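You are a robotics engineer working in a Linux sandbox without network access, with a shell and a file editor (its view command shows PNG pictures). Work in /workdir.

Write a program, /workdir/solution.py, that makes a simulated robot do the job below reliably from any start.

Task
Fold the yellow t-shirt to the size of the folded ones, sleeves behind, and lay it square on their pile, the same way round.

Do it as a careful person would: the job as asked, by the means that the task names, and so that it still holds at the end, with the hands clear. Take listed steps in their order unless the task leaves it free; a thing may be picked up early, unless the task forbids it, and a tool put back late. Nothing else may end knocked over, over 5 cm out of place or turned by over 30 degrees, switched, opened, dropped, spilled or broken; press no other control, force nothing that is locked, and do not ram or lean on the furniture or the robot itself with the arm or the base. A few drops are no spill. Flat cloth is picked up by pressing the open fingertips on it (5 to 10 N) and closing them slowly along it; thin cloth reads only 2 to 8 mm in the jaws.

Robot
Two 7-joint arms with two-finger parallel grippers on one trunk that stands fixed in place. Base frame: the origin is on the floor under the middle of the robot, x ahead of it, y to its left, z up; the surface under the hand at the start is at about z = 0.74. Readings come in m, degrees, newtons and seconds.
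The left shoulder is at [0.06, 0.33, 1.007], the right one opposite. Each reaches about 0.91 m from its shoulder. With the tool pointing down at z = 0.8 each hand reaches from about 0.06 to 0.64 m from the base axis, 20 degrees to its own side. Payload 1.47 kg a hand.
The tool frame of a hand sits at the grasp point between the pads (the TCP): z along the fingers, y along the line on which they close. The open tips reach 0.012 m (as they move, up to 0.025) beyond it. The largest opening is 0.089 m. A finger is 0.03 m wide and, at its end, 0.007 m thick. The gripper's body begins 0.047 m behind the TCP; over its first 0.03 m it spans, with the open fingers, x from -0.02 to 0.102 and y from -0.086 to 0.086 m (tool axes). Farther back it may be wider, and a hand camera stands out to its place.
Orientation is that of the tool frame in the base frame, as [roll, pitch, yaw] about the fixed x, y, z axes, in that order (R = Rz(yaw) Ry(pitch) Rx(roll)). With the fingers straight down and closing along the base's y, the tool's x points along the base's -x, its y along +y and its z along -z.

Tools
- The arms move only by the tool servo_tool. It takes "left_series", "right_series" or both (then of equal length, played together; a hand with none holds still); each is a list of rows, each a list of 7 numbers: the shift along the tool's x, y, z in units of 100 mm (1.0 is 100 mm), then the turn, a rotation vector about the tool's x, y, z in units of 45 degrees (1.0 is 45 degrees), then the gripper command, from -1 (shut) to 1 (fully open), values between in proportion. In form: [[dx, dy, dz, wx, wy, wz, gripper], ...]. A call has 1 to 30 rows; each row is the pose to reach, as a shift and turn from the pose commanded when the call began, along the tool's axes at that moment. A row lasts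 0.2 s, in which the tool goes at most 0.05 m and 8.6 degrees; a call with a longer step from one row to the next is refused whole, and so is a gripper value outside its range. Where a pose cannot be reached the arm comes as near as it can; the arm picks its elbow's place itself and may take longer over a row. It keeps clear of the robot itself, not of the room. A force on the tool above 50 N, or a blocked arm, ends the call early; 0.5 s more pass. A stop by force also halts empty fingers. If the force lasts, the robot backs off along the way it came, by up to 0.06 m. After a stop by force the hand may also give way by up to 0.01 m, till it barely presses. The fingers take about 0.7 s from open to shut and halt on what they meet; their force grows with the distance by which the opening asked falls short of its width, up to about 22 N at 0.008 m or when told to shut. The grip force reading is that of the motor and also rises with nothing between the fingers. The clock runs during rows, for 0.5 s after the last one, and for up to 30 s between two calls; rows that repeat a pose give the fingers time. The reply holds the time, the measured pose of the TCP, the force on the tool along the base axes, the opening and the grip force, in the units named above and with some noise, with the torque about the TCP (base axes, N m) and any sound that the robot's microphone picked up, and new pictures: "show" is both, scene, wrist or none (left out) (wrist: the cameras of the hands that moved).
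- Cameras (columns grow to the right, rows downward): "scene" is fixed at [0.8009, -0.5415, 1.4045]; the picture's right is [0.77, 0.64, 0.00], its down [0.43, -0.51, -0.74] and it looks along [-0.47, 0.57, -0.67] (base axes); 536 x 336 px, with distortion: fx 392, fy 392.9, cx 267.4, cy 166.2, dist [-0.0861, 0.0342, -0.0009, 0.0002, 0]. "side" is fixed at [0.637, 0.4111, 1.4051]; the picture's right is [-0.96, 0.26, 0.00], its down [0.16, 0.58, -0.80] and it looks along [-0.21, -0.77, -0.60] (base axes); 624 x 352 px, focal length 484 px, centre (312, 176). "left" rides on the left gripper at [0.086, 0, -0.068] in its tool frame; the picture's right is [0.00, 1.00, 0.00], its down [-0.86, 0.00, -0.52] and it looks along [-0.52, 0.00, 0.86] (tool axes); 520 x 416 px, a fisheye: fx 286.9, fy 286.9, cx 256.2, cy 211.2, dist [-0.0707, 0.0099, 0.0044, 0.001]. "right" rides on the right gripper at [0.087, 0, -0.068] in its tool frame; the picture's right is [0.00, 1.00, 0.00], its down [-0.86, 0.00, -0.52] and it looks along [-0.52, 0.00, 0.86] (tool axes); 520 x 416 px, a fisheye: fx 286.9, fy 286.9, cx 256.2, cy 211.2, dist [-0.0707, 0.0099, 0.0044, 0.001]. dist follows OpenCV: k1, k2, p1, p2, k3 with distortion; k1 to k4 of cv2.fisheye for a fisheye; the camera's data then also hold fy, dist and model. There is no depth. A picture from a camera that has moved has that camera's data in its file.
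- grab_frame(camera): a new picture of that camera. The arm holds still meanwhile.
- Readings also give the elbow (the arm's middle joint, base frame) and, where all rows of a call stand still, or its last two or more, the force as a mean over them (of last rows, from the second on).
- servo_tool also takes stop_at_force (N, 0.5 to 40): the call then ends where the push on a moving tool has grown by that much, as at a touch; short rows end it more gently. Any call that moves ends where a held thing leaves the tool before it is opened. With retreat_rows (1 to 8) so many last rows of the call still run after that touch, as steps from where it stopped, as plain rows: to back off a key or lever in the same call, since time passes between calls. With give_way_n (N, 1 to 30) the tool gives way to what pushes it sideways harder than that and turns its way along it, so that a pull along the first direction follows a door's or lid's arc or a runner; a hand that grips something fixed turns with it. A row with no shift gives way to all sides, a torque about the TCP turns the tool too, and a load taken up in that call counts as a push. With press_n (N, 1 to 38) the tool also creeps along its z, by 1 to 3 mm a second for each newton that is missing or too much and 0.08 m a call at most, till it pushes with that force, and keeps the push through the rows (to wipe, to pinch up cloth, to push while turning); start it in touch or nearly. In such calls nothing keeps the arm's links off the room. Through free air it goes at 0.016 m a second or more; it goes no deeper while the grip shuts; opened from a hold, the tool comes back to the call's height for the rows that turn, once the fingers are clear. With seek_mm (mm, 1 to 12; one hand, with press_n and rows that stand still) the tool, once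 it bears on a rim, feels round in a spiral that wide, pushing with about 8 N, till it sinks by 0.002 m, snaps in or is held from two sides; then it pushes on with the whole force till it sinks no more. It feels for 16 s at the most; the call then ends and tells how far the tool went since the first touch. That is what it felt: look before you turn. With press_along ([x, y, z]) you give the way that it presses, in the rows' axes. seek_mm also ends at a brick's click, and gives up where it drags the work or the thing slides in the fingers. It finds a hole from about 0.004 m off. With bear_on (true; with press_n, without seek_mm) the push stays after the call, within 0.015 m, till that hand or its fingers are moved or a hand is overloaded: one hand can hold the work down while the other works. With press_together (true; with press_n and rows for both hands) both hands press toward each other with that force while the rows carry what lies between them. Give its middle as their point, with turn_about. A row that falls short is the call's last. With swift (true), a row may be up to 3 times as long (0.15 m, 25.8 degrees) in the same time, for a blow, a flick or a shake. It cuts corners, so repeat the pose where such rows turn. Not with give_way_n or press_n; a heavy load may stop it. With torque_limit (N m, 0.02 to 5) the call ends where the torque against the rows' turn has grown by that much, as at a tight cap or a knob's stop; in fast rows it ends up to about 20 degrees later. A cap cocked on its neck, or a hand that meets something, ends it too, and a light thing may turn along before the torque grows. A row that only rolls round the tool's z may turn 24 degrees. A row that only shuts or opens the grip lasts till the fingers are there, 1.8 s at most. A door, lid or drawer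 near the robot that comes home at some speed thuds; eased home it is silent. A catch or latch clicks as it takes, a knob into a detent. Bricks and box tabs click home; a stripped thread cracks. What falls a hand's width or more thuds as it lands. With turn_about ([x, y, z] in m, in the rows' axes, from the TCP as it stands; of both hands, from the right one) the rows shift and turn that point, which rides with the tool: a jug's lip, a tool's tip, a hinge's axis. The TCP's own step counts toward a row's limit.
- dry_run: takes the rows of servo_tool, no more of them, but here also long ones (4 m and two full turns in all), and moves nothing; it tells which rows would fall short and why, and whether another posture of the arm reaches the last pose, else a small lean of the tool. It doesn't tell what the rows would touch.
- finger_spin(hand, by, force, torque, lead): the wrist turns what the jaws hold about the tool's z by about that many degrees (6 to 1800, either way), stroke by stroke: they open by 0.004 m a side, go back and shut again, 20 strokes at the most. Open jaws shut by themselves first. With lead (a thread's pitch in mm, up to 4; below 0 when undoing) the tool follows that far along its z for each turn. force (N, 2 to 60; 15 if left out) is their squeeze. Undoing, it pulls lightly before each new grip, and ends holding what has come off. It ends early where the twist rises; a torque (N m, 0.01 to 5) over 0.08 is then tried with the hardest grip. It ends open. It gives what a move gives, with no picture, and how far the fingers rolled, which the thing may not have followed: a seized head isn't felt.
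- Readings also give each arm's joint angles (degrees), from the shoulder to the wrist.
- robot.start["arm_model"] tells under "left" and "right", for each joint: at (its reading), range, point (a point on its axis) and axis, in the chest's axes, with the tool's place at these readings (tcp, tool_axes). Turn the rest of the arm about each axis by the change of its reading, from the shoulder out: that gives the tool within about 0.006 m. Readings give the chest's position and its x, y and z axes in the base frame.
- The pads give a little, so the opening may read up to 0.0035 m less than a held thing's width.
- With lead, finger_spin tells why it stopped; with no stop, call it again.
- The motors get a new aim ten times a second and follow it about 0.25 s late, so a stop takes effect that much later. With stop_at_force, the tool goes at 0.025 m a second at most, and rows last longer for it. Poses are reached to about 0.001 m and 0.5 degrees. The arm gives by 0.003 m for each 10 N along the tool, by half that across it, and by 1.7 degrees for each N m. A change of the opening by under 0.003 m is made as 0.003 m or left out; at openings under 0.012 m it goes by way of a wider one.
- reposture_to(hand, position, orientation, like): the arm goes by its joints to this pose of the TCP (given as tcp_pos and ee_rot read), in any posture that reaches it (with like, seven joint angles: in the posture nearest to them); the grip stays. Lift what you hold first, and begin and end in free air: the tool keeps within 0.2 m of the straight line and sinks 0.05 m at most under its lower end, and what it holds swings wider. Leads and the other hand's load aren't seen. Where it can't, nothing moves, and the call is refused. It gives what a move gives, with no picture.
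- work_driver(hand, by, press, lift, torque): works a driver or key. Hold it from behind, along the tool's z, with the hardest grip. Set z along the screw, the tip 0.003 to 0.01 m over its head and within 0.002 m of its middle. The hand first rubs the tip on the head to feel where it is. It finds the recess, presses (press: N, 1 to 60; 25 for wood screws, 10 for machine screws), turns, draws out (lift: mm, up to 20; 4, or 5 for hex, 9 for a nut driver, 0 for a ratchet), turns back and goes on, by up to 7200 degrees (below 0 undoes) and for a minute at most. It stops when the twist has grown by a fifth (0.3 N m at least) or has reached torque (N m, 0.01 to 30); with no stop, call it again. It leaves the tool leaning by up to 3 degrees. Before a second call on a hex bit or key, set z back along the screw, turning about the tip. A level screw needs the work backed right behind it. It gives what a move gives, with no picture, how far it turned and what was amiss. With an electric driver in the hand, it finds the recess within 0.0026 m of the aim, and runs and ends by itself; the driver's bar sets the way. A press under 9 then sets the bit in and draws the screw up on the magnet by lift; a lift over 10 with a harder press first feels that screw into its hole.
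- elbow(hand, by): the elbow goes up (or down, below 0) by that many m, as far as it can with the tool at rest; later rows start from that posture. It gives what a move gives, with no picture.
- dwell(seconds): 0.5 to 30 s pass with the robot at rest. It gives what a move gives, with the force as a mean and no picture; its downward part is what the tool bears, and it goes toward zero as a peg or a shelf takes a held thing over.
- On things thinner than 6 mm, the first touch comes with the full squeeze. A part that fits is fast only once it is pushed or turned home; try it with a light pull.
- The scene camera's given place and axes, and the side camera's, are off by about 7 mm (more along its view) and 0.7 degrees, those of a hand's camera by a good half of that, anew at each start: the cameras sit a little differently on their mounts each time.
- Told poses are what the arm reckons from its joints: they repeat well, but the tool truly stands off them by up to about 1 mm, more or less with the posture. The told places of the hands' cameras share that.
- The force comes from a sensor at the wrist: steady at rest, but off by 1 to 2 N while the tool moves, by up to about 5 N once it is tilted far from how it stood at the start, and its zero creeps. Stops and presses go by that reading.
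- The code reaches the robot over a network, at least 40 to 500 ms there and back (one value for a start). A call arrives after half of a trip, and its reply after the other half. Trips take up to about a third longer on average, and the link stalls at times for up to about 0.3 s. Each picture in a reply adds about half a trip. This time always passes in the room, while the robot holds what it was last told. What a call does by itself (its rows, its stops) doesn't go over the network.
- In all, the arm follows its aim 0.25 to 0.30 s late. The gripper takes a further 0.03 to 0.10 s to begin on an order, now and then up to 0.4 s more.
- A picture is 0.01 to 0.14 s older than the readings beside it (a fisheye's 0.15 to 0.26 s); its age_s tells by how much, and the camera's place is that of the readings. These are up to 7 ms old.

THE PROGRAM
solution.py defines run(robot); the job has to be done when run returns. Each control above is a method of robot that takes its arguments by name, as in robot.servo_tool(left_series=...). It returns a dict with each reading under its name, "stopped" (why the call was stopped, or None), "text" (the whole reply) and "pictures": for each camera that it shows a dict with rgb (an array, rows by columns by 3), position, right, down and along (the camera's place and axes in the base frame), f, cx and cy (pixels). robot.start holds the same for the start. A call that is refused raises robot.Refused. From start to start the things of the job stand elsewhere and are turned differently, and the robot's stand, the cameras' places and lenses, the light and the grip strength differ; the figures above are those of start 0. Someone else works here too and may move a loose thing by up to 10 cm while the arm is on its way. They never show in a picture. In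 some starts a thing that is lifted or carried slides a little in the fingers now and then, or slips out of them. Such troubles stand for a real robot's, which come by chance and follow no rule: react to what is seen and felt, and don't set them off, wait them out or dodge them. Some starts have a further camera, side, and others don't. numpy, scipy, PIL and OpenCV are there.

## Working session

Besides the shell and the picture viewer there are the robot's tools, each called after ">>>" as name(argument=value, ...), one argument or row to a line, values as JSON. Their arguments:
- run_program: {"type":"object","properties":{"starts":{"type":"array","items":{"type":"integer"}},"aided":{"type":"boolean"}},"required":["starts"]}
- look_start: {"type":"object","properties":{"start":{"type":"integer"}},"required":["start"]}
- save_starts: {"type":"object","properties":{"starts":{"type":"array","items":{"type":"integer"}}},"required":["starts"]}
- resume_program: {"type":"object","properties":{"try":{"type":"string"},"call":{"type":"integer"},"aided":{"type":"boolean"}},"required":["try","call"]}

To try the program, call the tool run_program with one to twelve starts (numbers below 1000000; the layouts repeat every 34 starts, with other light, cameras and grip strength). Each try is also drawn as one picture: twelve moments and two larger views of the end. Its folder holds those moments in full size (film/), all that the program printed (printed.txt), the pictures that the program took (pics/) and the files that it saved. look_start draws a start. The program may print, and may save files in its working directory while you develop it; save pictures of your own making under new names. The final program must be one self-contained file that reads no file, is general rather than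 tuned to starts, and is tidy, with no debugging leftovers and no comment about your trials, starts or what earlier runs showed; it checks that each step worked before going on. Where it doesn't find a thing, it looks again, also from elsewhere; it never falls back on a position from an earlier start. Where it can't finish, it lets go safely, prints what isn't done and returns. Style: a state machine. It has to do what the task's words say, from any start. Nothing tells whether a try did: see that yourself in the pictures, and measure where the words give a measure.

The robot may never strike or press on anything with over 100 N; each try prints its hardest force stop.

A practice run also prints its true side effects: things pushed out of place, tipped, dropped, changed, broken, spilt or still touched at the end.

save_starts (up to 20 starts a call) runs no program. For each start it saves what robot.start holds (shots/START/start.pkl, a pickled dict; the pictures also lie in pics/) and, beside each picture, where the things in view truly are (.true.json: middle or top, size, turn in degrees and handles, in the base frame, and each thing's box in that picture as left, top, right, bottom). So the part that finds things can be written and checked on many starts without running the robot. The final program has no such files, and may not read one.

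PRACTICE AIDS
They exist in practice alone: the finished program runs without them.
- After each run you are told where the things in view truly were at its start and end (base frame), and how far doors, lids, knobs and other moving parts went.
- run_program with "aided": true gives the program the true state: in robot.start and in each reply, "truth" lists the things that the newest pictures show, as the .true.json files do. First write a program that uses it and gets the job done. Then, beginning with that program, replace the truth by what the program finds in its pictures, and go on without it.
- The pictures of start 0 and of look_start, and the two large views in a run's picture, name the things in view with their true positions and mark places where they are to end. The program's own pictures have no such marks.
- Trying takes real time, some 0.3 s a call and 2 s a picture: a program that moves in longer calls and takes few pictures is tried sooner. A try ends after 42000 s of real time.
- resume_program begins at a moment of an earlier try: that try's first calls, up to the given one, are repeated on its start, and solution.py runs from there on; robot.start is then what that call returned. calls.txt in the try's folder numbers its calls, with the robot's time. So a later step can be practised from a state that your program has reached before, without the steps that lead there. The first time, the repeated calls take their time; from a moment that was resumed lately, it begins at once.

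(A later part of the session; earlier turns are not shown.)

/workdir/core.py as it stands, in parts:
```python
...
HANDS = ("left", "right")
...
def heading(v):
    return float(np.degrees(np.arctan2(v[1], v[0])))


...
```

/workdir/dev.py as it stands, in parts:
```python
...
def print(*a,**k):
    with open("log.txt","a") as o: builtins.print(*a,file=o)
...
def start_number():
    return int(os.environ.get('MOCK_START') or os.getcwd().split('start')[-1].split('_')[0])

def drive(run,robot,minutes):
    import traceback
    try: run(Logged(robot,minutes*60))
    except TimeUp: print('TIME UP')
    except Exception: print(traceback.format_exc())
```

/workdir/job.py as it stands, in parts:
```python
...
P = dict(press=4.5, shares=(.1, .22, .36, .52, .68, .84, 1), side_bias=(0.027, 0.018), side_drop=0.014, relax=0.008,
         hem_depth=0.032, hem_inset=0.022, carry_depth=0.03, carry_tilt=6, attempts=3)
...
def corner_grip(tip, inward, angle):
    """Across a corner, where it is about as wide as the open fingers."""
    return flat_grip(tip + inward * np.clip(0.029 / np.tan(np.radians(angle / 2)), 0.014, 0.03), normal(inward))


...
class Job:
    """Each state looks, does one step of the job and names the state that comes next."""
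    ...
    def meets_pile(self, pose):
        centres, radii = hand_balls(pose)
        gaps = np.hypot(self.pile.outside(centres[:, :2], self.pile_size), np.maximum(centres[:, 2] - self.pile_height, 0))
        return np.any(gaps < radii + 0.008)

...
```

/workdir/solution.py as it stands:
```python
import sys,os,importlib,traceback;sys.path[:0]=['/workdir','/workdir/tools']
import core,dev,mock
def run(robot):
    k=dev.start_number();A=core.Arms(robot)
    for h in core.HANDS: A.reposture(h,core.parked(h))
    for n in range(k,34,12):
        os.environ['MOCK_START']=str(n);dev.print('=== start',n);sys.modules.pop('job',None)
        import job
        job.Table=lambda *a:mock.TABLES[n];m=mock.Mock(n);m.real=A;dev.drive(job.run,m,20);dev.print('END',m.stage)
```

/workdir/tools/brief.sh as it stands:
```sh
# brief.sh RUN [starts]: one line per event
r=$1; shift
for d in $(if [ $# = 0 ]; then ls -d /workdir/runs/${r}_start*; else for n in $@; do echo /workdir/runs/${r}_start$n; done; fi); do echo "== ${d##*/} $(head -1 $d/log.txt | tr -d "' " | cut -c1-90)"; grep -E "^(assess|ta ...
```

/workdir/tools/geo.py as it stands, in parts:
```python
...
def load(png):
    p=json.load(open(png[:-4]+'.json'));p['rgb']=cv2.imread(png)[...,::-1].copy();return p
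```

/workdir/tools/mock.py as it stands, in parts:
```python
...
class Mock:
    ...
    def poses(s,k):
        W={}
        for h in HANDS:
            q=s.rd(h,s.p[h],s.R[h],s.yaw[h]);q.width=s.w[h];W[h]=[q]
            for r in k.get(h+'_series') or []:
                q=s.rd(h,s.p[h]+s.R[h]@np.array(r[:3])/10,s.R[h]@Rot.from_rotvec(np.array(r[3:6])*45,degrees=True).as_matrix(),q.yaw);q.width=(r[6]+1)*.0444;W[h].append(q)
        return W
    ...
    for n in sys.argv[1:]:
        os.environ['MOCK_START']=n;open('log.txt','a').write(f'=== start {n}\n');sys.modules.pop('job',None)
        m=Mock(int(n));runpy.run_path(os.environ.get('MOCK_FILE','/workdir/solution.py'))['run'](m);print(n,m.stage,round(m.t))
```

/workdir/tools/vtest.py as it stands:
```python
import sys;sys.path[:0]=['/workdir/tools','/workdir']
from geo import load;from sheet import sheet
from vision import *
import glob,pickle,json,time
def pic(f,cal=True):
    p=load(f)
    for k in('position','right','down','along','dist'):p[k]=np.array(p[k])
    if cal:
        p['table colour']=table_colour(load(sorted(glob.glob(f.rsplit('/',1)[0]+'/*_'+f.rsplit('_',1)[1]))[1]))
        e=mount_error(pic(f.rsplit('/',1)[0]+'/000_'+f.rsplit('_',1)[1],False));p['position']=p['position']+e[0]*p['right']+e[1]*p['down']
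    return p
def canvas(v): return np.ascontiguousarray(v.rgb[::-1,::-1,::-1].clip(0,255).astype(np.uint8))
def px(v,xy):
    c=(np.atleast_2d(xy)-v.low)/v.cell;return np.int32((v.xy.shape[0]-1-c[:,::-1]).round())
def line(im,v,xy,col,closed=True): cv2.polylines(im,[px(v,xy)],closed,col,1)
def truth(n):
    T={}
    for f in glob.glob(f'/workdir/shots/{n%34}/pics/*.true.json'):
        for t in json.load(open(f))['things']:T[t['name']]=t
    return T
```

>>> run_program(
  starts=[0,1,2,3,4,5,6,7,8,9,10,11],
  aided=true,
)

```text
start 0: the program ran to its end; ended at 68 s after 265 calls; force stops 0; side effects: none; picture: runs/018_start0/film.png
truly, at the start (base frame, m): yellow t-shirt middle [0.635, -0.174, 0.766], its own corners (two of the hem, then the upper outer ends) [[0.653, -0.18, 0.741], [0.618, -0.123, 0.741], [0.596, -0.088, 0.745], [0.703, -0.246, 0.741]], the middle of its top edge [0.633, -0.059, 0.741], 24% lying open; folded teal t-shirt middle [0.679, 0.262, 0.792], turned -59.0 degrees
truly, at the end (base frame, m): yellow t-shirt middle [0.635, -0.174, 0.766], its own corners (two of the hem, then the upper outer ends) [[0.653, -0.18, 0.741], [0.618, -0.123, 0.741], [0.596, -0.088, 0.745], [0.703, -0.246, 0.741]], the middle of its top edge [0.633, -0.059, 0.741], 24% lying open

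start 1: the program ran to its end; ended at 78 s after 290 calls; force stops 0; side effects: none; picture: runs/018_start1/film.png
truly, at the start (base frame, m): yellow t-shirt middle [0.471, -0.211, 0.766], its own corners (two of the hem, then the upper outer ends) [[0.488, -0.219, 0.741], [0.459, -0.159, 0.741], [0.441, -0.121, 0.745], [0.53, -0.29, 0.741]], the middle of its top edge [0.481, -0.096, 0.741], 24% lying open; folded teal t-shirt middle [0.505, 0.253, 0.792], turned -72.0 degrees; folded cream t-shirt middle [0.504, 0.252, 0.771], turned -71.0 degrees; folded blue t-shirt middle [0.512, 0.251, 0.75], turned -73.0 degrees; caddy stopper middle [0.43, -0.66, 0.75], turned -90.0 degrees
truly, at the end (base frame, m): yellow t-shirt middle [0.471, -0.211, 0.766], its own corners (two of the hem, then the upper outer ends) [[0.488, -0.219, 0.741], [0.459, -0.159, 0.741], [0.441, -0.121, 0.745], [0.53, -0.29, 0.741]], the middle of its top edge [0.481, -0.096, 0.741], 24% lying open; porcelain jug middle [0.326, -0.737, 0.774], turned -130.0 degrees; caddy stopper middle [0.43, -0.66, 0.75], turned -90.0 degrees

start 2: the program ran to its end; ended at 103 s after 264 calls; force stops 0; side effects: none; picture: runs/018_start2/film.png
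truly, at the start (base frame, m): yellow t-shirt middle [0.647, -0.276, 0.766], its own corners (two of the hem, then the upper outer ends) [[0.665, -0.282, 0.741], [0.628, -0.226, 0.741], [0.605, -0.191, 0.745], [0.716, -0.346, 0.741]], the middle of its top edge [0.641, -0.161, 0.741], 24% lying open; folded teal t-shirt middle [0.554, 0.166, 0.792], turned -68.0 degrees; folded cream t-shirt middle [0.553, 0.161, 0.771], turned -67.0 degrees; folded blue t-shirt middle [0.561, 0.161, 0.75], turned -69.0 degrees
truly, at the end (base frame, m): yellow t-shirt middle [0.647, -0.276, 0.766], its own corners (two of the hem, then the upper outer ends) [[0.665, -0.282, 0.741], [0.628, -0.226, 0.741], [0.605, -0.191, 0.745], [0.716, -0.346, 0.741]], the middle of its top edge [0.641, -0.161, 0.741], 24% lying open

start 3: the program ran to its end; ended at 144 s after 294 calls; force stops 0; side effects: none; picture: runs/018_start3/film.png
truly, at the start (base frame, m): yellow t-shirt middle [0.558, -0.082, 0.766], its own corners (two of the hem, then the upper outer ends) [[0.577, -0.086, 0.741], [0.536, -0.034, 0.741], [0.509, -0.001, 0.745], [0.633, -0.146, 0.741]], the middle of its top edge [0.543, 0.032, 0.741], 24% lying open; folded teal t-shirt middle [0.565, 0.345, 0.792], turned -113.0 degrees; folded cream t-shirt middle [0.562, 0.347, 0.771], turned -112.0 degrees; caddy stopper middle [0.43, -0.56, 0.75], turned -90.0 degrees; folded blue t-shirt middle [0.565, 0.341, 0.75], turned -114.0 degrees
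truly, at the end (base frame, m): yellow t-shirt middle [0.558, -0.082, 0.766], its own corners (two of the hem, then the upper outer ends) [[0.577, -0.086, 0.741], [0.536, -0.034, 0.741], [0.509, -0.001, 0.745], [0.633, -0.146, 0.741]], the middle of its top edge [0.543, 0.032, 0.741], 24% lying open; porcelain jug middle [0.326, -0.637, 0.774], turned -130.0 degrees; caddy stopper middle [0.43, -0.56, 0.75], turned -90.0 degrees; small tea caddy middle [0.32, -0.725, 0.77], turned -90.0 degrees; small tea cup middle [0.435, -0.64, 0.758], turned -90.0 degrees

start 4: the program ran to its end; ended at 97 s after 264 calls; force stops 0; side effects: none; picture: runs/018_start4/film.png
truly, at the start (base frame, m): yellow t-shirt middle [0.656, -0.154, 0.766], its own corners (two of the hem, then the upper outer ends) [[0.673, -0.162, 0.741], [0.641, -0.103, 0.741], [0.62, -0.066, 0.745], [0.72, -0.23, 0.741]], the middle of its top edge [0.659, -0.039, 0.741], 24% lying open; folded teal t-shirt middle [0.563, 0.226, 0.792], turned -111.0 degrees; folded cream t-shirt middle [0.56, 0.226, 0.771], turned -110.0 degrees; folded blue t-shirt middle [0.564, 0.22, 0.75], turned -112.0 degrees
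truly, at the end (base frame, m): yellow t-shirt middle [0.656, -0.154, 0.766], its own corners (two of the hem, then the upper outer ends) [[0.673, -0.162, 0.741], [0.641, -0.103, 0.741], [0.62, -0.066, 0.745], [0.72, -0.23, 0.741]], the middle of its top edge [0.659, -0.039, 0.741], 24% lying open

start 5: the program ran to its end; ended at 43 s after 292 calls; force stops 0; side effects: none; picture: runs/018_start5/film.png
truly, at the start (base frame, m): yellow t-shirt middle [0.615, -0.118, 0.766], its own corners (two of the hem, then the upper outer ends) [[0.631, -0.128, 0.741], [0.608, -0.065, 0.741], [0.593, -0.026, 0.745], [0.667, -0.202, 0.741]], the middle of its top edge [0.635, -0.005, 0.741], 24% lying open; folded teal t-shirt middle [0.48, 0.294, 0.792], turned -81.0 degrees; folded cream t-shirt middle [0.48, 0.299, 0.771], turned -80.0 degrees; folded blue t-shirt middle [0.488, 0.294, 0.75], turned -83.0 degrees
truly, at the end (base frame, m): yellow t-shirt middle [0.615, -0.118, 0.766], its own corners (two of the hem, then the upper outer ends) [[0.631, -0.128, 0.741], [0.608, -0.065, 0.741], [0.593, -0.026, 0.745], [0.667, -0.202, 0.741]], the middle of its top edge [0.635, -0.005, 0.741], 24% lying open; porcelain jug middle [0.376, -0.687, 0.774], turned -130.0 degrees; folded teal t-shirt middle [0.48, 0.294, 0.792], turned -81.0 degrees

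start 6: the program ran to its end; ended at 88 s after 263 calls; force stops 0; side effects: none; picture: runs/018_start6/film.png
truly, at the start (base frame, m): yellow t-shirt middle [0.614, -0.045, 0.766], its own corners (two of the hem, then the upper outer ends) [[0.63, -0.056, 0.741], [0.611, 0.008, 0.741], [0.598, 0.048, 0.745], [0.66, -0.133, 0.741]], the middle of its top edge [0.642, 0.066, 0.741], 24% lying open; folded teal t-shirt middle [0.58, 0.321, 0.792], turned -105.0 degrees; folded cream t-shirt middle [0.577, 0.316, 0.771], turned -104.0 degrees; folded blue t-shirt middle [0.582, 0.311, 0.75], turned -107.0 degrees
truly, at the end (base frame, m): yellow t-shirt middle [0.614, -0.045, 0.766], its own corners (two of the hem, then the upper outer ends) [[0.63, -0.056, 0.741], [0.611, 0.008, 0.741], [0.598, 0.048, 0.745], [0.66, -0.133, 0.741]], the middle of its top edge [0.642, 0.066, 0.741], 24% lying open; porcelain jug middle [0.476, -0.587, 0.774], turned -130.0 degrees

start 7: the program ran to its end; ended at 50 s after 280 calls; force stops 0; side effects: none; picture: runs/018_start7/film.png
truly, at the start (base frame, m): yellow t-shirt middle [0.615, -0.16, 0.766], its own corners (two of the hem, then the upper outer ends) [[0.634, -0.164, 0.741], [0.592, -0.112, 0.741], [0.566, -0.079, 0.745], [0.691, -0.224, 0.741]], the middle of its top edge [0.599, -0.046, 0.741], 24% lying open; folded teal t-shirt middle [0.595, 0.185, 0.792], turned -93.0 degrees; folded cream t-shirt middle [0.594, 0.183, 0.771], turned -92.0 degrees; folded blue t-shirt middle [0.599, 0.175, 0.75], turned -95.0 degrees
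truly, at the end (base frame, m): yellow t-shirt middle [0.615, -0.16, 0.766], its own corners (two of the hem, then the upper outer ends) [[0.634, -0.164, 0.741], [0.592, -0.112, 0.741], [0.566, -0.079, 0.745], [0.691, -0.224, 0.741]], the middle of its top edge [0.599, -0.046, 0.741], 24% lying open; porcelain jug middle [0.376, -0.687, 0.774], turned -130.0 degrees

start 8: the program ran to its end; ended at 110 s after 260 calls; force stops 0; side effects: none; picture: runs/018_start8/film.png
truly, at the start (base frame, m): yellow t-shirt middle [0.475, -0.199, 0.766], its own corners (two of the hem, then the upper outer ends) [[0.494, -0.204, 0.741], [0.453, -0.151, 0.741], [0.427, -0.117, 0.745], [0.55, -0.264, 0.741]], the middle of its top edge [0.461, -0.085, 0.741], 24% lying open; folded teal t-shirt middle [0.485, 0.18, 0.792], turned -106.0 degrees; caddy stopper middle [0.43, -0.71, 0.75], turned -90.0 degrees; folded cream t-shirt middle [0.483, 0.176, 0.771], turned -105.0 degrees; folded blue t-shirt middle [0.487, 0.171, 0.75], turned -108.0 degrees; bamboo tongs middle [0.53, -0.76, 0.748], turned -102.0 degrees; small tea cup middle [0.435, -0.79, 0.758], turned -90.0 degrees; porcelain jug middle [0.326, -0.787, 0.774], turned -130.0 degrees; leaflet middle [0.739, -0.715, 0.873], turned -90.0 degrees
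truly, at the end (base frame, m): yellow t-shirt middle [0.475, -0.199, 0.766], its own corners (two of the hem, then the upper outer ends) [[0.494, -0.204, 0.741], [0.453, -0.151, 0.741], [0.427, -0.117, 0.745], [0.55, -0.264, 0.741]], the middle of its top edge [0.461, -0.085, 0.741], 24% lying open

start 9: the program ran to its end; ended at 77 s after 284 calls; force stops 0; side effects: none; picture: runs/018_start9/film.png
truly, at the start (base frame, m): yellow t-shirt middle [0.611, -0.02, 0.766], its own corners (two of the hem, then the upper outer ends) [[0.63, -0.024, 0.741], [0.588, 0.028, 0.741], [0.562, 0.061, 0.745], [0.687, -0.084, 0.741]], the middle of its top edge [0.595, 0.094, 0.741], 24% lying open; folded teal t-shirt middle [0.566, 0.305, 0.792], turned -105.0 degrees; folded cream t-shirt middle [0.563, 0.3, 0.771], turned -104.0 degrees; folded blue t-shirt middle [0.568, 0.295, 0.75], turned -106.0 degrees
truly, at the end (base frame, m): yellow t-shirt middle [0.611, -0.02, 0.766], its own corners (two of the hem, then the upper outer ends) [[0.63, -0.024, 0.741], [0.588, 0.028, 0.741], [0.562, 0.061, 0.745], [0.687, -0.084, 0.741]], the middle of its top edge [0.595, 0.094, 0.741], 24% lying open; porcelain jug middle [0.476, -0.587, 0.774], turned -130.0 degrees

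start 10: the program ran to its end; ended at 78 s after 174 calls; force stops 0; side effects: none; picture: runs/018_start10/film.png
truly, at the start (base frame, m): yellow t-shirt middle [0.513, -0.234, 0.766], its own corners (two of the hem, then the upper outer ends) [[0.53, -0.242, 0.741], [0.498, -0.183, 0.741], [0.478, -0.146, 0.745], [0.576, -0.31, 0.741]], the middle of its top edge [0.517, -0.119, 0.741], 24% lying open; folded teal t-shirt middle [0.502, 0.267, 0.792], turned -59.0 degrees; folded cream t-shirt middle [0.5, 0.262, 0.771], turned -58.0 degrees; folded blue t-shirt middle [0.509, 0.26, 0.75], turned -61.0 degrees
truly, at the end (base frame, m): yellow t-shirt middle [0.513, -0.234, 0.766], its own corners (two of the hem, then the upper outer ends) [[0.53, -0.242, 0.741], [0.498, -0.183, 0.741], [0.478, -0.146, 0.745], [0.576, -0.31, 0.741]], the middle of its top edge [0.517, -0.119, 0.741], 24% lying open

start 11: the program ran to its end; ended at 48 s after 198 calls; force stops 0; side effects: none; picture: runs/018_start11/film.png
truly, at the start (base frame, m): yellow t-shirt middle [0.549, -0.008, 0.766], its own corners (two of the hem, then the upper outer ends) [[0.563, -0.021, 0.741], [0.555, 0.046, 0.741], [0.549, 0.087, 0.745], [0.581, -0.101, 0.741]], the middle of its top edge [0.594, 0.098, 0.741], 24% lying open; caddy stopper middle [0.43, -0.56, 0.75], turned -90.0 degrees; folded teal t-shirt middle [0.52, 0.418, 0.792], turned -117.0 degrees; folded cream t-shirt middle [0.517, 0.423, 0.771], turned -115.0 degrees; bamboo tongs middle [0.53, -0.61, 0.748], turned -102.0 degrees; folded blue t-shirt middle [0.52, 0.415, 0.75], turned -118.0 degrees; leaflet middle [0.739, -0.565, 0.873], turned -90.0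 degrees; small tea cup middle [0.435, -0.64, 0.758], turned -90.0 degrees; porcelain jug middle [0.326, -0.637, 0.774], turned -130.0 degrees
truly, at the end (base frame, m): yellow t-shirt middle [0.549, -0.008, 0.766], its own corners (two of the hem, then the upper outer ends) [[0.563, -0.021, 0.741], [0.555, 0.046, 0.741], [0.549, 0.087, 0.745], [0.581, -0.101, 0.741]], the middle of its top edge [0.594, 0.098, 0.741], 24% lying open; porcelain jug middle [0.326, -0.637, 0.774], turned -130.0 degrees; caddy stopper middle [0.43, -0.56, 0.75], turned -90.0 degrees; folded teal t-shirt middle [0.52, 0.418, 0.792], turned -117.0 degrees; small tea caddy middle [0.32, -0.725, 0.77], turned -90.0 degrees; small tea cup middle [0.435, -0.64, 0.758], turned -90.0 degrees; folded cream t-shirt middle [0.517, 0.423, 0.771], turned -115.0 degrees
```

```bash
cd /workdir; cat runs/018_start*/log.txt > /tmp/all18.txt; grep -E "===|TROUBLE|MOVE|Error|^END|not folded" /tmp/all18.txt | cut -c1-200 | tr '\n' '|' | sed 's/=== start /\n/g' | grep -vE "^[0-9]+\|END placed\|$"; echo; grep -E "===|dry:" /tmp/all18.txt | cut -c1-170 | awk '/===/{n=$3;next}{c[n]++; if(c[n]<=1) print n,$0}' | head -30
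```

```text
14|TROUBLE lay_by_sleeves: the arms cannot take the shirt up by these corners|MOVE right hand would fall short: row 2 (row 2: the arm would meet the other arm; short by 0.046 m and 4.0 degrees; another posture of the arm reaches the last pose)|END placed|
19|TROUBLE lay_by_sleeves: the arms cannot take the shirt up by these corners|END placed|
9|TROUBLE lay_by_sleeves: the arms cannot take the shirt up by these corners|END placed|
21|MOVE left hand would fall short: row 5 (row 5: the arm would meet the other arm; short by 0.033 m and 0.0 degrees; another posture of the arm reaches the last pose)|MOVE right hand would fall short: row 4, 5, 6, 7, 8, 9 (row 4: the arm would meet the robot's body; short by 0.055 m and 4.0 degrees; another posture of the arm reaches the last pose)|END placed|

0 #51 dry: left hand would fall short: row 2, 3, 4, 5, 6, 7, 8, 9, 10, 11, 12, 13 (row 2: joint 7 at its end (1 is at the shoulder); short by 0.017 m and 15.0 degrees; anot
11 #95 dry: right hand would fall short: row 13, 14, 15 (row 13: joint 7 at its end (1 is at the shoulder); short by 0.004 m and 0.0 degrees; another posture of the arm reac
27 #62 dry: left hand would fall short: row 2, 3, 4, 5, 6, 7, 8, 9, 10, 11, 12, 13 (row 2: joint 7 at its end (1 is at the shoulder); short by 0.017 m and 14.0 degrees; anot
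30 #76 dry: left hand would fall short: row 13 (row 13: the arm would meet the other arm; short by 0.05 m and 0.0 degrees; no clear posture reaches the last pose from here; 
9 #18 dry: left hand would fall short: row 3, 4, 5 (row 3: joint 7 at its end (1 is at the shoulder); short by 0.006 m and 6.0 degrees; another posture of the arm reaches t
```

```bash
cd /workdir; awk '/=== start 21/{p=1} /=== start 33/{p=0} p' /tmp/all18.txt | grep -B3 -A1 MOVE | cut -c1-210; echo; awk '/=== start 14/{p=1} /=== start 26/{p=0} p' /tmp/all18.txt | grep -B3 -A1 -E "MOVE|TROUBLE" | cut -c1-210
cat > /tmp/m3.py <<'EOF'
import sys;sys.path[:0]=['/workdir','/workdir/tools']
import job,dev,pickle,numpy as np
from core import *
TABLES=pickle.load(open('/workdir/tools/tables.pkl','rb'))
def run(robot):
    job.Table=lambda *a:TABLES[dev.start_number()%34]
    o=job.Job.lay_by_corners
    def f(s,name,corners,travels):
        if name=='sleeves':
            print([(c[0].round(2),round(heading(c[1]))) for c in corners],s.pile.origin)
            for h,c in zip(HANDS,corners):
                g=job.corner_grip(*c);print(h,[(round(d),round(q.yaw),s.meets_pile(q)) for d,q in g.poses(h,(0,0))])
            raise SystemExit
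        return o(s,name,corners,travels)
    job.Job.lay_by_corners=f
    dev.drive(job.run,robot,130)
EOF
for n in 14 19; do MOCK_FILE=/tmp/m3.py python3 tools/mock.py $n; done
```

```text
#99 [175.9|129] l(0.486,0.085,0.767) w6.0 F(0.0,0.0,6.7) j(0,0,0) r(0.487,-0.046,0.767) w6.0 F(0.0,0.0,6.7) j(0,0,0) 
#100 [181.8|130] l(0.628,0.430,1.048) w6.0 F(0.0,0.0,0.0) j(0,0,0) r(0.573,0.303,1.049) w6.0 F(0.0,0.0,0.0) j(0,0,0) 
#101 [185.1|132] l(0.396,0.526,0.852) w6.0 F(0.0,0.0,0.0) j(0,0,0) r(0.344,0.402,0.853) w6.0 F(0.0,0.0,0.0) j(0,0,0) 
MOVE left hand would fall short: row 5 (row 5: the arm would meet the other arm; short by 0.033 m and 0.0 degrees; another posture of the arm reaches the last pose)
right hand would fall short: row 4, 5 (row 4: the arm would meet the other arm; short by 0.007 m and
#102 [186.8|137] l(0.354,0.543,0.963) w39.9 F(0.0,0.0,0.0) j(0,0,0) r(0.302,0.417,0.964) w39.9 F(0.0,0.0,0.0) j(0,0,0) 
STATE check
MOVE right hand would fall short: row 4, 5, 6, 7, 8, 9 (row 4: the arm would meet the robot's body; short by 0.055 m and 4.0 degrees; another posture of the arm reaches the last pose)
#103 [189.5|144] l(0.402,0.424,1.059) w88.8 F(0.0,0.0,0.0) j(0,0,0) r(0.270,-0.500,1.129) w88.8 F(0.0,0.0,0.0) j(0,0,0) 

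#17 [34.2|23] l(0.270,0.500,1.130) w88.8 F(0.0,0.0,0.0) j(0,0,0) r(0.420,-0.020,1.159) w88.8 F(0.0,0.0,0.0) j(0,0,0) 
assess fit 0.62 [ 0.562 -0.013] 169 print True True len 0.274 hem (array([ 0.546, -0.023]), 166) area 0.0994
STATE lay_by_sleeves
TROUBLE lay_by_sleeves: the arms cannot take the shirt up by these corners
STATE lay_by_hem
--
#90 [163.5|158] l(0.310,0.398,0.853) w6.0 F(0.0,0.0,0.0) j(0,0,0) r(0.292,0.267,0.853) w6.0 F(0.0,0.0,0.0) j(0,0,0) 
#91 [165.2|162] l(0.266,0.403,0.960) w39.9 F(0.0,0.0,0.0) j(0,0,0) r(0.248,0.272,0.963) w39.9 F(0.0,0.0,0.0) j(0,0,0) 
STATE check
MOVE right hand would fall short: row 2 (row 2: the arm would meet the other arm; short by 0.046 m and 4.0 degrees; another posture of the arm reaches the last pose)
#92 [167.7|166] l(0.347,0.321,1.062) w88.8 F(0.0,0.0,0.0) j(0,0,0) r(0.270,-0.500,1.130) w88.8 F(0.0,0.0,0.0) j(0,0,0) 
[(array([0.35, 0.21]), -107), (array([ 0.25, -0.17]), 75)] [0.40510725 0.3212034 ]
left [(0, 73, np.True_), (0, 253, np.True_)]
right [(0, -105, np.False_), (27, -285, np.False_)]
[(array([0.51, 0.19]), -149), (array([ 0.38, -0.15]), 43)] [0.54108348 0.35724706]
left [(9, 31, np.True_), (0, 211, np.True_)]
right [(0, -137, np.False_), (47, -317, np.False_)]
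```

```bash
cd /workdir; cat > tools/drv.py <<'EOF'
import sys;sys.path[:0]=['/workdir','/workdir/tools']
import job,dev
A,B,C=[dict(side_bias=b,attempts=1) for b in ((.0235,.0195),(.029,.0175),(.034,.0165))]
V={94:A,95:B,97:C,98:B,70:A,134:B,41:C,42:A,50:B,65:C,68:C,101:A}
def run(robot):
    n=dev.start_number();job.P.update(V.get(n,{}));dev.print(V.get(n))
    dev.drive(job.run,robot,150)
EOF
cp tools/drv.py solution.py; cp job.py old/job_019.py; cp vision.py old/vision_019.py
```

```text
(no output)
```

>>> run_program(
  starts=[94,95,97,98,70,134,41,42,50,65,68,101],
  aided=true,
)

```text
start 94: the program ran to its end; ended at 276 s after 110 calls; force stops 0; side effects: none; picture: runs/019_start94/film.png
truly, at the start (base frame, m): yellow t-shirt middle [0.653, -0.248, 0.766], its own corners (two of the hem, then the upper outer ends) [[0.67, -0.255, 0.741], [0.64, -0.196, 0.741], [0.621, -0.158, 0.745], [0.714, -0.325, 0.741]], the middle of its top edge [0.66, -0.133, 0.741], 24% lying open; folded teal t-shirt middle [0.602, 0.14, 0.792], turned -94.0 degrees; folded cream t-shirt middle [0.6, 0.138, 0.771], turned -93.0 degrees; folded blue t-shirt middle [0.606, 0.13, 0.75], turned -96.0 degrees; caddy stopper middle [0.53, -0.71, 0.75], turned -90.0 degrees
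truly, at the end (base frame, m): yellow t-shirt middle [0.591, 0.143, 0.818], its own corners (two of the hem, then the upper outer ends) [[0.678, 0.161, 0.807], [0.668, 0.097, 0.807], [0.606, 0.106, 0.812], [0.607, 0.183, 0.817]], the middle of its top edge [0.707, 0.121, 0.804], 27% lying open

start 95: the program ran to its end; ended at 404 s after 163 calls; force stops 0; side effects: wash tee is still touched; picture: runs/019_start95/film.png
truly, at the start (base frame, m): yellow t-shirt middle [0.608, -0.149, 0.766], its own corners (two of the hem, then the upper outer ends) [[0.623, -0.161, 0.741], [0.611, -0.095, 0.741], [0.603, -0.054, 0.745], [0.645, -0.24, 0.741]], the middle of its top edge [0.648, -0.041, 0.741], 24% lying open; folded teal t-shirt middle [0.57, 0.205, 0.792], turned -59.0 degrees; folded cream t-shirt middle [0.568, 0.2, 0.771], turned -57.0 degrees; folded blue t-shirt middle [0.577, 0.199, 0.75], turned -60.0 degrees
truly, at the end (base frame, m): yellow t-shirt middle [0.566, -0.176, 0.745], its own corners (two of the hem, then the upper outer ends) [[0.704, 0.053, 0.76], [0.81, -0.251, 0.767], [0.538, -0.433, 0.749], [0.41, -0.008, 0.748]], the middle of its top edge [0.379, -0.248, 0.742], 94% lying open; folded blue t-shirt middle [0.577, 0.199, 0.75], turned -60.0 degrees; folded teal t-shirt middle [0.57, 0.205, 0.792], turned -59.0 degrees; folded cream t-shirt middle [0.568, 0.2, 0.771], turned -57.0 degrees; leaflet middle [0.889, -0.615, 0.873], turned -90.0 degrees; caddy stopper middle [0.58, -0.61, 0.75], turned -90.0 degrees

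start 97: the program ran to its end; ended at 344 s after 109 calls; force stops 0; side effects: none; picture: runs/019_start97/film.png
truly, at the start (base frame, m): yellow t-shirt middle [0.591, -0.097, 0.766], its own corners (two of the hem, then the upper outer ends) [[0.607, -0.106, 0.741], [0.583, -0.044, 0.741], [0.567, -0.005, 0.745], [0.644, -0.18, 0.741]], the middle of its top edge [0.608, 0.017, 0.741], 24% lying open; folded teal t-shirt middle [0.495, 0.147, 0.792], turned -61.0 degrees; folded cream t-shirt middle [0.493, 0.142, 0.771], turned -60.0 degrees; folded blue t-shirt middle [0.502, 0.14, 0.75], turned -62.0 degrees; caddy stopper middle [0.48, -0.66, 0.75], turned -90.0 degrees
truly, at the end (base frame, m): yellow t-shirt middle [0.495, 0.158, 0.817], its own corners (two of the hem, then the upper outer ends) [[0.53, 0.281, 0.76], [0.579, 0.159, 0.808], [0.518, 0.109, 0.812], [0.553, 0.219, 0.807]], the middle of its top edge [0.614, 0.179, 0.8], 29% lying open; porcelain jug middle [0.376, -0.737, 0.774], turned -130.0 degrees

start 98: the program ran to its end; ended at 250 s after 103 calls; force stops 0; side effects: none; picture: runs/019_start98/film.png
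truly, at the start (base frame, m): yellow t-shirt middle [0.655, -0.3, 0.766], its own corners (two of the hem, then the upper outer ends) [[0.672, -0.308, 0.741], [0.645, -0.247, 0.741], [0.627, -0.209, 0.745], [0.713, -0.38, 0.741]], the middle of its top edge [0.667, -0.185, 0.741], 24% lying open; folded teal t-shirt middle [0.519, 0.107, 0.792], turned -114.0 degrees; folded cream t-shirt middle [0.516, 0.109, 0.771], turned -112.0 degrees; folded blue t-shirt middle [0.519, 0.104, 0.75], turned -115.0 degrees; caddy stopper middle [0.53, -0.76, 0.75], turned -90.0 degrees
truly, at the end (base frame, m): yellow t-shirt middle [0.507, 0.107, 0.815], its own corners (two of the hem, then the upper outer ends) [[0.632, 0.12, 0.809], [0.587, 0.032, 0.811], [0.538, 0.153, 0.813], [0.52, 0.039, 0.824]], the middle of its top edge [0.612, 0.055, 0.809], 28% lying open

start 70: the program ran to its end; ended at 375 s after 146 calls; force stops 0; side effects: none; picture: runs/019_start70/film.png
truly, at the start (base frame, m): yellow t-shirt middle [0.647, -0.276, 0.766], its own corners (two of the hem, then the upper outer ends) [[0.665, -0.282, 0.741], [0.628, -0.226, 0.741], [0.605, -0.191, 0.745], [0.716, -0.346, 0.741]], the middle of its top edge [0.641, -0.161, 0.741], 24% lying open; folded teal t-shirt middle [0.554, 0.166, 0.792], turned -68.0 degrees; folded cream t-shirt middle [0.553, 0.161, 0.771], turned -67.0 degrees; folded blue t-shirt middle [0.561, 0.161, 0.75], turned -69.0 degrees
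truly, at the end (base frame, m): yellow t-shirt middle [0.541, 0.154, 0.818], its own corners (two of the hem, then the upper outer ends) [[0.601, 0.24, 0.807], [0.607, 0.156, 0.807], [0.576, 0.164, 0.808], [0.544, 0.147, 0.822]], the middle of its top edge [0.659, 0.209, 0.804], 28% lying open

start 134: the program ran to its end; ended at 249 s after 97 calls; force stops 0; side effects: none; picture: runs/019_start134/film.png
truly, at the start (base frame, m): yellow t-shirt middle [0.611, 0.149, 0.766], its own corners (two of the hem, then the upper outer ends) [[0.626, 0.137, 0.741], [0.611, 0.202, 0.741], [0.6, 0.243, 0.745], [0.653, 0.059, 0.741]], the middle of its top edge [0.644, 0.259, 0.741], 24% lying open; folded teal t-shirt middle [0.586, 0.507, 0.792], turned -62.0 degrees; folded cream t-shirt middle [0.584, 0.502, 0.771], turned -60.0 degrees; folded blue t-shirt middle [0.592, 0.5, 0.75], turned -63.0 degrees
truly, at the end (base frame, m): yellow t-shirt middle [0.543, 0.476, 0.819], its own corners (two of the hem, then the upper outer ends) [[0.585, 0.537, 0.804], [0.579, 0.495, 0.807], [0.599, 0.498, 0.815], [0.544, 0.524, 0.816]], the middle of its top edge [0.66, 0.525, 0.804], 25% lying open; porcelain jug middle [0.376, -0.487, 0.774], turned -130.0 degrees; small tea caddy middle [0.37, -0.575, 0.77], turned -90.0 degrees; small tea cup middle [0.47, -0.575, 0.758], turned -90.0 degrees; small tea cup middle [0.485, -0.49, 0.758], turned -90.0 degrees; caddy stopper middle [0.48, -0.41, 0.75], turned -90.0 degrees

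start 41: the program ran to its end; ended at 303 s after 113 calls; force stops 0; side effects: none; picture: runs/019_start41/film.png
truly, at the start (base frame, m): yellow t-shirt middle [0.615, -0.16, 0.766], its own corners (two of the hem, then the upper outer ends) [[0.634, -0.164, 0.741], [0.592, -0.112, 0.741], [0.566, -0.079, 0.745], [0.691, -0.224, 0.741]], the middle of its top edge [0.599, -0.046, 0.741], 24% lying open; folded teal t-shirt middle [0.595, 0.185, 0.792], turned -93.0 degrees; folded cream t-shirt middle [0.594, 0.183, 0.771], turned -92.0 degrees; folded blue t-shirt middle [0.599, 0.175, 0.75], turned -95.0 degrees
truly, at the end (base frame, m): yellow t-shirt middle [0.568, 0.186, 0.82], its own corners (two of the hem, then the upper outer ends) [[0.652, 0.156, 0.807], [0.663, 0.188, 0.81], [0.583, 0.17, 0.819], [0.558, 0.19, 0.837]], the middle of its top edge [0.694, 0.182, 0.804], 23% lying open; porcelain jug middle [0.376, -0.687, 0.774], turned -130.0 degrees

start 42: the program ran to its end; ended at 251 s after 108 calls; force stops 0; side effects: none; picture: runs/019_start42/film.png
truly, at the start (base frame, m): yellow t-shirt middle [0.475, -0.199, 0.766], its own corners (two of the hem, then the upper outer ends) [[0.494, -0.204, 0.741], [0.453, -0.151, 0.741], [0.427, -0.117, 0.745], [0.55, -0.264, 0.741]], the middle of its top edge [0.461, -0.085, 0.741], 24% lying open; folded teal t-shirt middle [0.485, 0.18, 0.792], turned -106.0 degrees; folded cream t-shirt middle [0.483, 0.176, 0.771], turned -105.0 degrees; folded blue t-shirt middle [0.487, 0.171, 0.75], turned -108.0 degrees
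truly, at the end (base frame, m): yellow t-shirt middle [0.472, 0.182, 0.817], its own corners (two of the hem, then the upper outer ends) [[0.57, 0.172, 0.812], [0.554, 0.101, 0.807], [0.479, 0.14, 0.813], [0.511, 0.175, 0.837]], the middle of its top edge [0.576, 0.141, 0.804], 26% lying open

start 50: the program ran to its end; ended at 278 s after 98 calls; force stops 0; side effects: none; picture: runs/019_start50/film.png
truly, at the start (base frame, m): yellow t-shirt middle [0.626, -0.198, 0.766], its own corners (two of the hem, then the upper outer ends) [[0.644, -0.204, 0.741], [0.608, -0.148, 0.741], [0.584, -0.113, 0.745], [0.695, -0.268, 0.741]], the middle of its top edge [0.621, -0.083, 0.741], 24% lying open; folded teal t-shirt middle [0.526, 0.178, 0.792], turned -83.0 degrees; folded cream t-shirt middle [0.527, 0.183, 0.771], turned -82.0 degrees; folded blue t-shirt middle [0.534, 0.177, 0.75], turned -85.0 degrees; caddy stopper middle [0.48, -0.66, 0.75], turned -90.0 degrees; bamboo tongs middle [0.58, -0.71, 0.748], turned -102.0 degrees
truly, at the end (base frame, m): yellow t-shirt middle [0.508, 0.17, 0.819], its own corners (two of the hem, then the upper outer ends) [[0.605, 0.18, 0.809], [0.606, 0.153, 0.809], [0.515, 0.128, 0.815], [0.498, 0.157, 0.821]], the middle of its top edge [0.632, 0.216, 0.804], 25% lying open; porcelain jug middle [0.376, -0.737, 0.774], turned -130.0 degrees

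start 65: the program ran to its end; ended at 253 s after 108 calls; force stops 0; side effects: none; picture: runs/019_start65/film.png
truly, at the start (base frame, m): yellow t-shirt middle [0.526, -0.309, 0.766], its own corners (two of the hem, then the upper outer ends) [[0.544, -0.312, 0.741], [0.498, -0.263, 0.741], [0.469, -0.233, 0.745], [0.607, -0.366, 0.741]], the middle of its top edge [0.499, -0.197, 0.741], 24% lying open; folded teal t-shirt middle [0.48, 0.188, 0.792], turned -98.0 degrees; folded cream t-shirt middle [0.478, 0.183, 0.771], turned -97.0 degrees; folded blue t-shirt middle [0.483, 0.175, 0.75], turned -99.0 degrees; caddy stopper middle [0.43, -0.76, 0.75], turned -90.0 degrees
truly, at the end (base frame, m): yellow t-shirt middle [0.455, 0.189, 0.817], its own corners (two of the hem, then the upper outer ends) [[0.551, 0.18, 0.813], [0.552, 0.179, 0.819], [0.478, 0.16, 0.812], [0.439, 0.154, 0.829]], the middle of its top edge [0.572, 0.177, 0.805], 24% lying open

start 68: the program ran to its end; ended at 397 s after 130 calls; force stops 0; side effects: wash tee is still touched; picture: runs/019_start68/film.png
truly, at the start (base frame, m): yellow t-shirt middle [0.635, -0.174, 0.766], its own corners (two of the hem, then the upper outer ends) [[0.653, -0.18, 0.741], [0.618, -0.123, 0.741], [0.596, -0.088, 0.745], [0.703, -0.246, 0.741]], the middle of its top edge [0.633, -0.059, 0.741], 24% lying open; folded teal t-shirt middle [0.679, 0.262, 0.792], turned -59.0 degrees
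truly, at the end (base frame, m): yellow t-shirt middle [0.87, -0.101, 1.136], its own corners (two of the hem, then the upper outer ends) [[0.897, 0.079, 1.18], [0.875, 0.077, 1.191], [0.842, -0.205, 1.051], [0.862, -0.125, 0.953]], the middle of its top edge [0.888, -0.28, 1.163], 21% lying open

start 101: the program ran to its end; ended at 316 s after 123 calls; force stops 0; side effects: none; picture: runs/019_start101/film.png
truly, at the start (base frame, m): yellow t-shirt middle [0.55, 0.085, 0.766], its own corners (two of the hem, then the upper outer ends) [[0.564, 0.072, 0.741], [0.556, 0.138, 0.741], [0.55, 0.18, 0.745], [0.581, -0.008, 0.741]], the middle of its top edge [0.596, 0.191, 0.741], 24% lying open; folded teal t-shirt middle [0.668, 0.39, 0.792], turned -91.0 degrees; folded cream t-shirt middle [0.668, 0.39, 0.771], turned -90.0 degrees; folded blue t-shirt middle [0.673, 0.382, 0.75], turned -93.0 degrees
truly, at the end (base frame, m): yellow t-shirt middle [0.667, 0.39, 0.819], its own corners (two of the hem, then the upper outer ends) [[0.73, 0.423, 0.804], [0.751, 0.353, 0.809], [0.715, 0.335, 0.823], [0.756, 0.433, 0.808]], the middle of its top edge [0.777, 0.366, 0.805], 28% lying open; porcelain jug middle [0.426, -0.537, 0.774], turned -130.0 degrees; small tea caddy middle [0.42, -0.625, 0.77], turned -90.0 degrees
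```

```bash
cd /workdir; sed -i 's/|note)" \$d/|note|Attempt)" $d/; s/cut -c1-125 | tr/sed -E "s#np.float64##g;s#(it|its|a part) [a-z'"'"' ]+##g;s#[\\"'"'"':]##g" | cut -c1-125 | tr/' tools/brief.sh; bash tools/brief.sh 019 2>&1 | sed -E 's/strip [^|]*\|(strip [^|]*\|)*(strip [^|]*\|)/\2/g' | cut -c1-900; python3 tools/chk.py v/chk19.png 5 019 94 70 42 101 98 134 50 97 41 65
```

```text
== 019_start101 {side_bias:(0.0235,0.0195),attempts:1}
A .31 [.646 .114] 171 False False len .0 a .0357|taut corners .276|A .53 [.282 .022] -4 True True len .26 a .0921|taut sleeves .481|A .55 [.331 -.03] -1 True True len .313 a .1108|taut turn .318|A .54 [.502 -.337] 86 False False len .32 a .1097|taut hem .329|A .95 [.773 -.008] 180 False False len .328 a .1458|strip [-.017 -.076] [.437 .206]|TROUBLE fold_side the pinch caught no cloth|strip [-.019 -.076] [.429 .088]|packet [.22 .186] [.211 -.094] [.431 .092]|result [-.001 .002] [.007 .015] [.238 .2] { (.59),  (.64),  .5,  (.7),  (.5)}|
== 019_start134 {side_bias:(0.029,0.0175),attempts:1}
A .3 [.695 .189] -183 False False len .0 a .0339|taut corners .286|A .39 [.248 .028] 0 True True len .298 a .0936|taut turn .305|A .64 [.473 .068] -91 False False len .277 a .1098|taut hem .312|A .95 [.731 .064] -176 False False len .29 a .1316|strip [-.009 -.08] [.426 .079]|packet [.216 .161] [.21 -.08] [.426 .082]|result [-.034 -.003] [-.025 -.011] [.239 .182] { (.46),  (1.49),  .28,  (.55),  (.46)}|Attempt 1 .|The shirt is not folded on the pile .|
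== 019_start41 {side_bias:(0.034,0.0165),attempts:1}
A .3 [.67 -.088] -157 False False len .0 a .0339|taut corners .263|TROUBLE spread a hand did not arrive|A .48 [.234 -.126] 1 True True len .261 a .0893|taut sleeves .39|A .68 [.371 -.373] 84 True True len .305 a .0905|taut turn .312|A .56 [.465 .074] -88 False False len .309 a .1132|taut hem .317|A .93 [.722 -.142] -180 False False len .313 a .1379|strip [-.009 -.084] [.424 .069]|packet [.211 .155] [.208 -.086] [.419 .069]|result [-.012 .013] [.001 -.012] [.237 .161] { (1.13),  np.float32(.64),  .17,  (.45),  (.34)}|Attempt 1 .|The shirt is not folded on the pile .|
== 019_start42 {side_bias:(0.0235,0.0195),attempts:1}
A .3 [.534 -.129] -158 False False len .0 a .0348|taut corners .276|A .49 [.253 -.163] -3 True True len .251 a .0867|taut sleeves .462|A .72 [.555 -.258] 178 True True len .305 a .111|taut turn .305|A .55 [.433 -.374] 79 False False len .307 a .1094|taut hem .322|A .95 [.692 -.203] -180 False False len .321 a .142|strip [-.012 -.088] [.432 .078]|packet [.212 .174] [.217 -.09] [.429 .084]|result [-.008 -.005] [-.003 -.002] [.234 .189] { (.27),  (.34),  .31,  (.2),  (.32)}|
== 019_start50 {side_bias:(0.029,0.0175),attempts:1}
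A .29 [.583 -.33] 108 False False len .0 a .0334|taut corners .268|A .76 [.596 -.206] 164 True True len .294 a .0997|taut turn .298|A .53 [.315 -.18] -2 False False len .306 a .1094|taut hem .312|A .92 [.75 -.178] -168 False False len .304 a .1365|strip [-.008 -.071] [.429 .083]|packet [.208 .159] [.217 -.076] [.425 .083]|result [-.008 .005] [.008 -.008] [.243 .176] { (.69),  (.36),  .04,  (.62),  (.56)}|
== 019_start65 {side_bias:(0.034,0.0165),attempts:1}
A .3 [.576 -.231] -153 False False len .0 a .0347|taut corners .272|A .37 [.175 -.09] -4 True True len .232 a .0891|taut sleeves .472|A .48 [.224 -.18] -22 True True len .302 a .1153|taut turn .312|A .58 [.475 .067] -94 False False len .313 a .1143|taut hem .325|A .93 [.681 -.201] 182 False False len .325 a .1439|strip [-.013 -.082] [.426 .08]|packet [.208 .164] [.21 -.081] [.418 .083]|result [-.009 .006] [-.007 -.008] [.23 .176] { (.61),  (.38),  .01,  (.33),  (.27)}|
== 019_start68 {side_bias:(0.034,0.0165),attempts:1}
A .31 [.707 -.111] -164 False False len .0 a .0352|taut corners .277|A .55 [.741 -.117] 161 True True len .265 a .0999|taut sleeves .297|A .9 [.751 -.139] 162 True True len .311 a .1227|taut turn .309|A .6 [.748 -.123] -174 False False len .32 a .0961|taut hem .314|A .74 [.795 -.109] -159 False False len .324 a .1311|taut hem .333|A .84 [.797 -.116] -156 False False len .272 a .1429|strip [-.016 -.074] [.429 .08]|TROUBLE fold_hem the arms cannot make this fold|A .32 [.576 -.239] 118 False False len .0 a .0494|A .46 [.478 -.09] -3 False False len .245 a .0568|TIME UP|
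== 019_start70 {side_bias:(0.0235,0.0195),attempts:1}
A .3 [.716 -.209] -162 False False len .0 a .0327|taut corners .252|A .48 [.343 -.153] -1 True True len .0 a .0776|taut corners .467|A .48 [.463 -.133] -100 False False len .179 a .0782|taut hem .356|A .62 [.563 .008] -80 False False len .259 a .1262|TROUBLE lay_by_sleeves the arms cannot take the shirt up by these corners|taut hem .292|A .82 [.775 -.124] -162 False False len .308 a .1293|taut sleeves .42|A .56 [.498 -.069] -86 False False len .289 a .1003|taut hem .306|A .87 [.765 -.128] -159 False False len .303 a .1322|strip [-.003 -.076] [.414 .093]|packet [.22 .185] [.194 -.093] [.414 .093]|result [-.012 -.003] [.016 -.005] [.258 .187] { (1.2),  (.7),  .15,  (.1),  (.45)}|Attempt 1 .|The shirt is not folded on the pile .|
== 019_start94 {side_bias:(0.0235,0.0195),attempts:1}
A .3 [.728 -.19] -170 False False len .0 a .034|taut corners .284|A .5 [.284 -.171] 0 True True len .257 a .09|taut sleeves .457|A .64 [.653 -.293] -182 True True len .304 a .1121|taut turn .299|A .62 [.688 -.174] -177 False False len .308 a .0954|taut hem .317|A .92 [.738 -.171] -159 False False len .319 a .1362|strip [-.011 -.073] [.429 .087]|packet [.221 .168] [.206 -.08] [.428 .088]|result [-.003 -.002] [.004 .] [.236 .19] { (.4),  (.19),  .13,  (.38),  (.46)}|
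== 019_start95 {side_bias:(0.029,0.0175),attempts:1}
A .31 [.693 -.115] 175 False False len .0 a .0352|taut corners .286|A .57 [.328 -.135] 0 True True len .261 a .0886|taut sleeves .465|A .52 [.337 -.226] -5 True True len .311 a .1121|taut turn .306|A .36 [.328 -.155] -4 False False len .322 a .0799|taut hem .318|A .88 [.795 -.093] -155 False False len .261 a .144|strip [-.014 -.087] [.411 .088]|TROUBLE fold_hem the pinch caught no cloth|strip [-.022 -.088] [.411 .088]|TROUBLE fold_hem the arms cannot make this fold|A .35 [.386 -.077] -53 False False len .0 a .0585|taut corners .462|A .62 [.541 -.353] 128 False False len .301 a .0772|taut hem .296|A .9 [.773 -.087] -161 True True len .308 a .137|taut sleeves .423|A .6 [.542 -.373] 93 True True len .309 a .1029|taut turn .308|A .43 [.343 -.143] -6 False False len .312 a .0889|taut hem .316|TIME UP|
== 019_start97 {side_bias:(0.034,0.0165),attempts:1}
A .31 [.671 -.047] -175 False False len .0 a .0351|taut corners .278|A .55 [.628 -.249] 166 True True len .271 a .0961|taut sleeves .296|A .74 [.647 -.31] 159 True True len .312 a .1157|taut turn .31|A .48 [.215 -.248] 8 False False len .325 a .0946|taut hem .321|A .9 [.745 -.181] -162 False False len .243 a .1402|strip [-.012 -.077] [.435 .082]|packet [.218 .167] [.211 -.077] [.429 .09]|result [-. -.001] [.02 .025] [.252 .217] { (1.16),  (1.09),  .3,  (.36),  (.78)}|Attempt 1 .|The shirt is not folded on the pile .|
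== 019_start98 {side_bias:(0.029,0.0175),attempts:1}
A .31 [.736 -.245] -172 False False len .0 a .0353|taut corners .284|A .63 [.28 -.231] 0 True True len .289 a .1005|taut turn .289|A .61 [.633 -.259] -192 False False len .305 a .0953|taut hem .331|A .98 [.702 -.208] -158 False False len .314 a .1387|strip [-.009 -.096] [.433 .09]|packet [.222 .185] [.215 -.093] [.432 .091]|result [-.001 .002] [.004 .005] [.235 .193] { (.24),  (.22),  .39,  (.27),  (.45)}|
```

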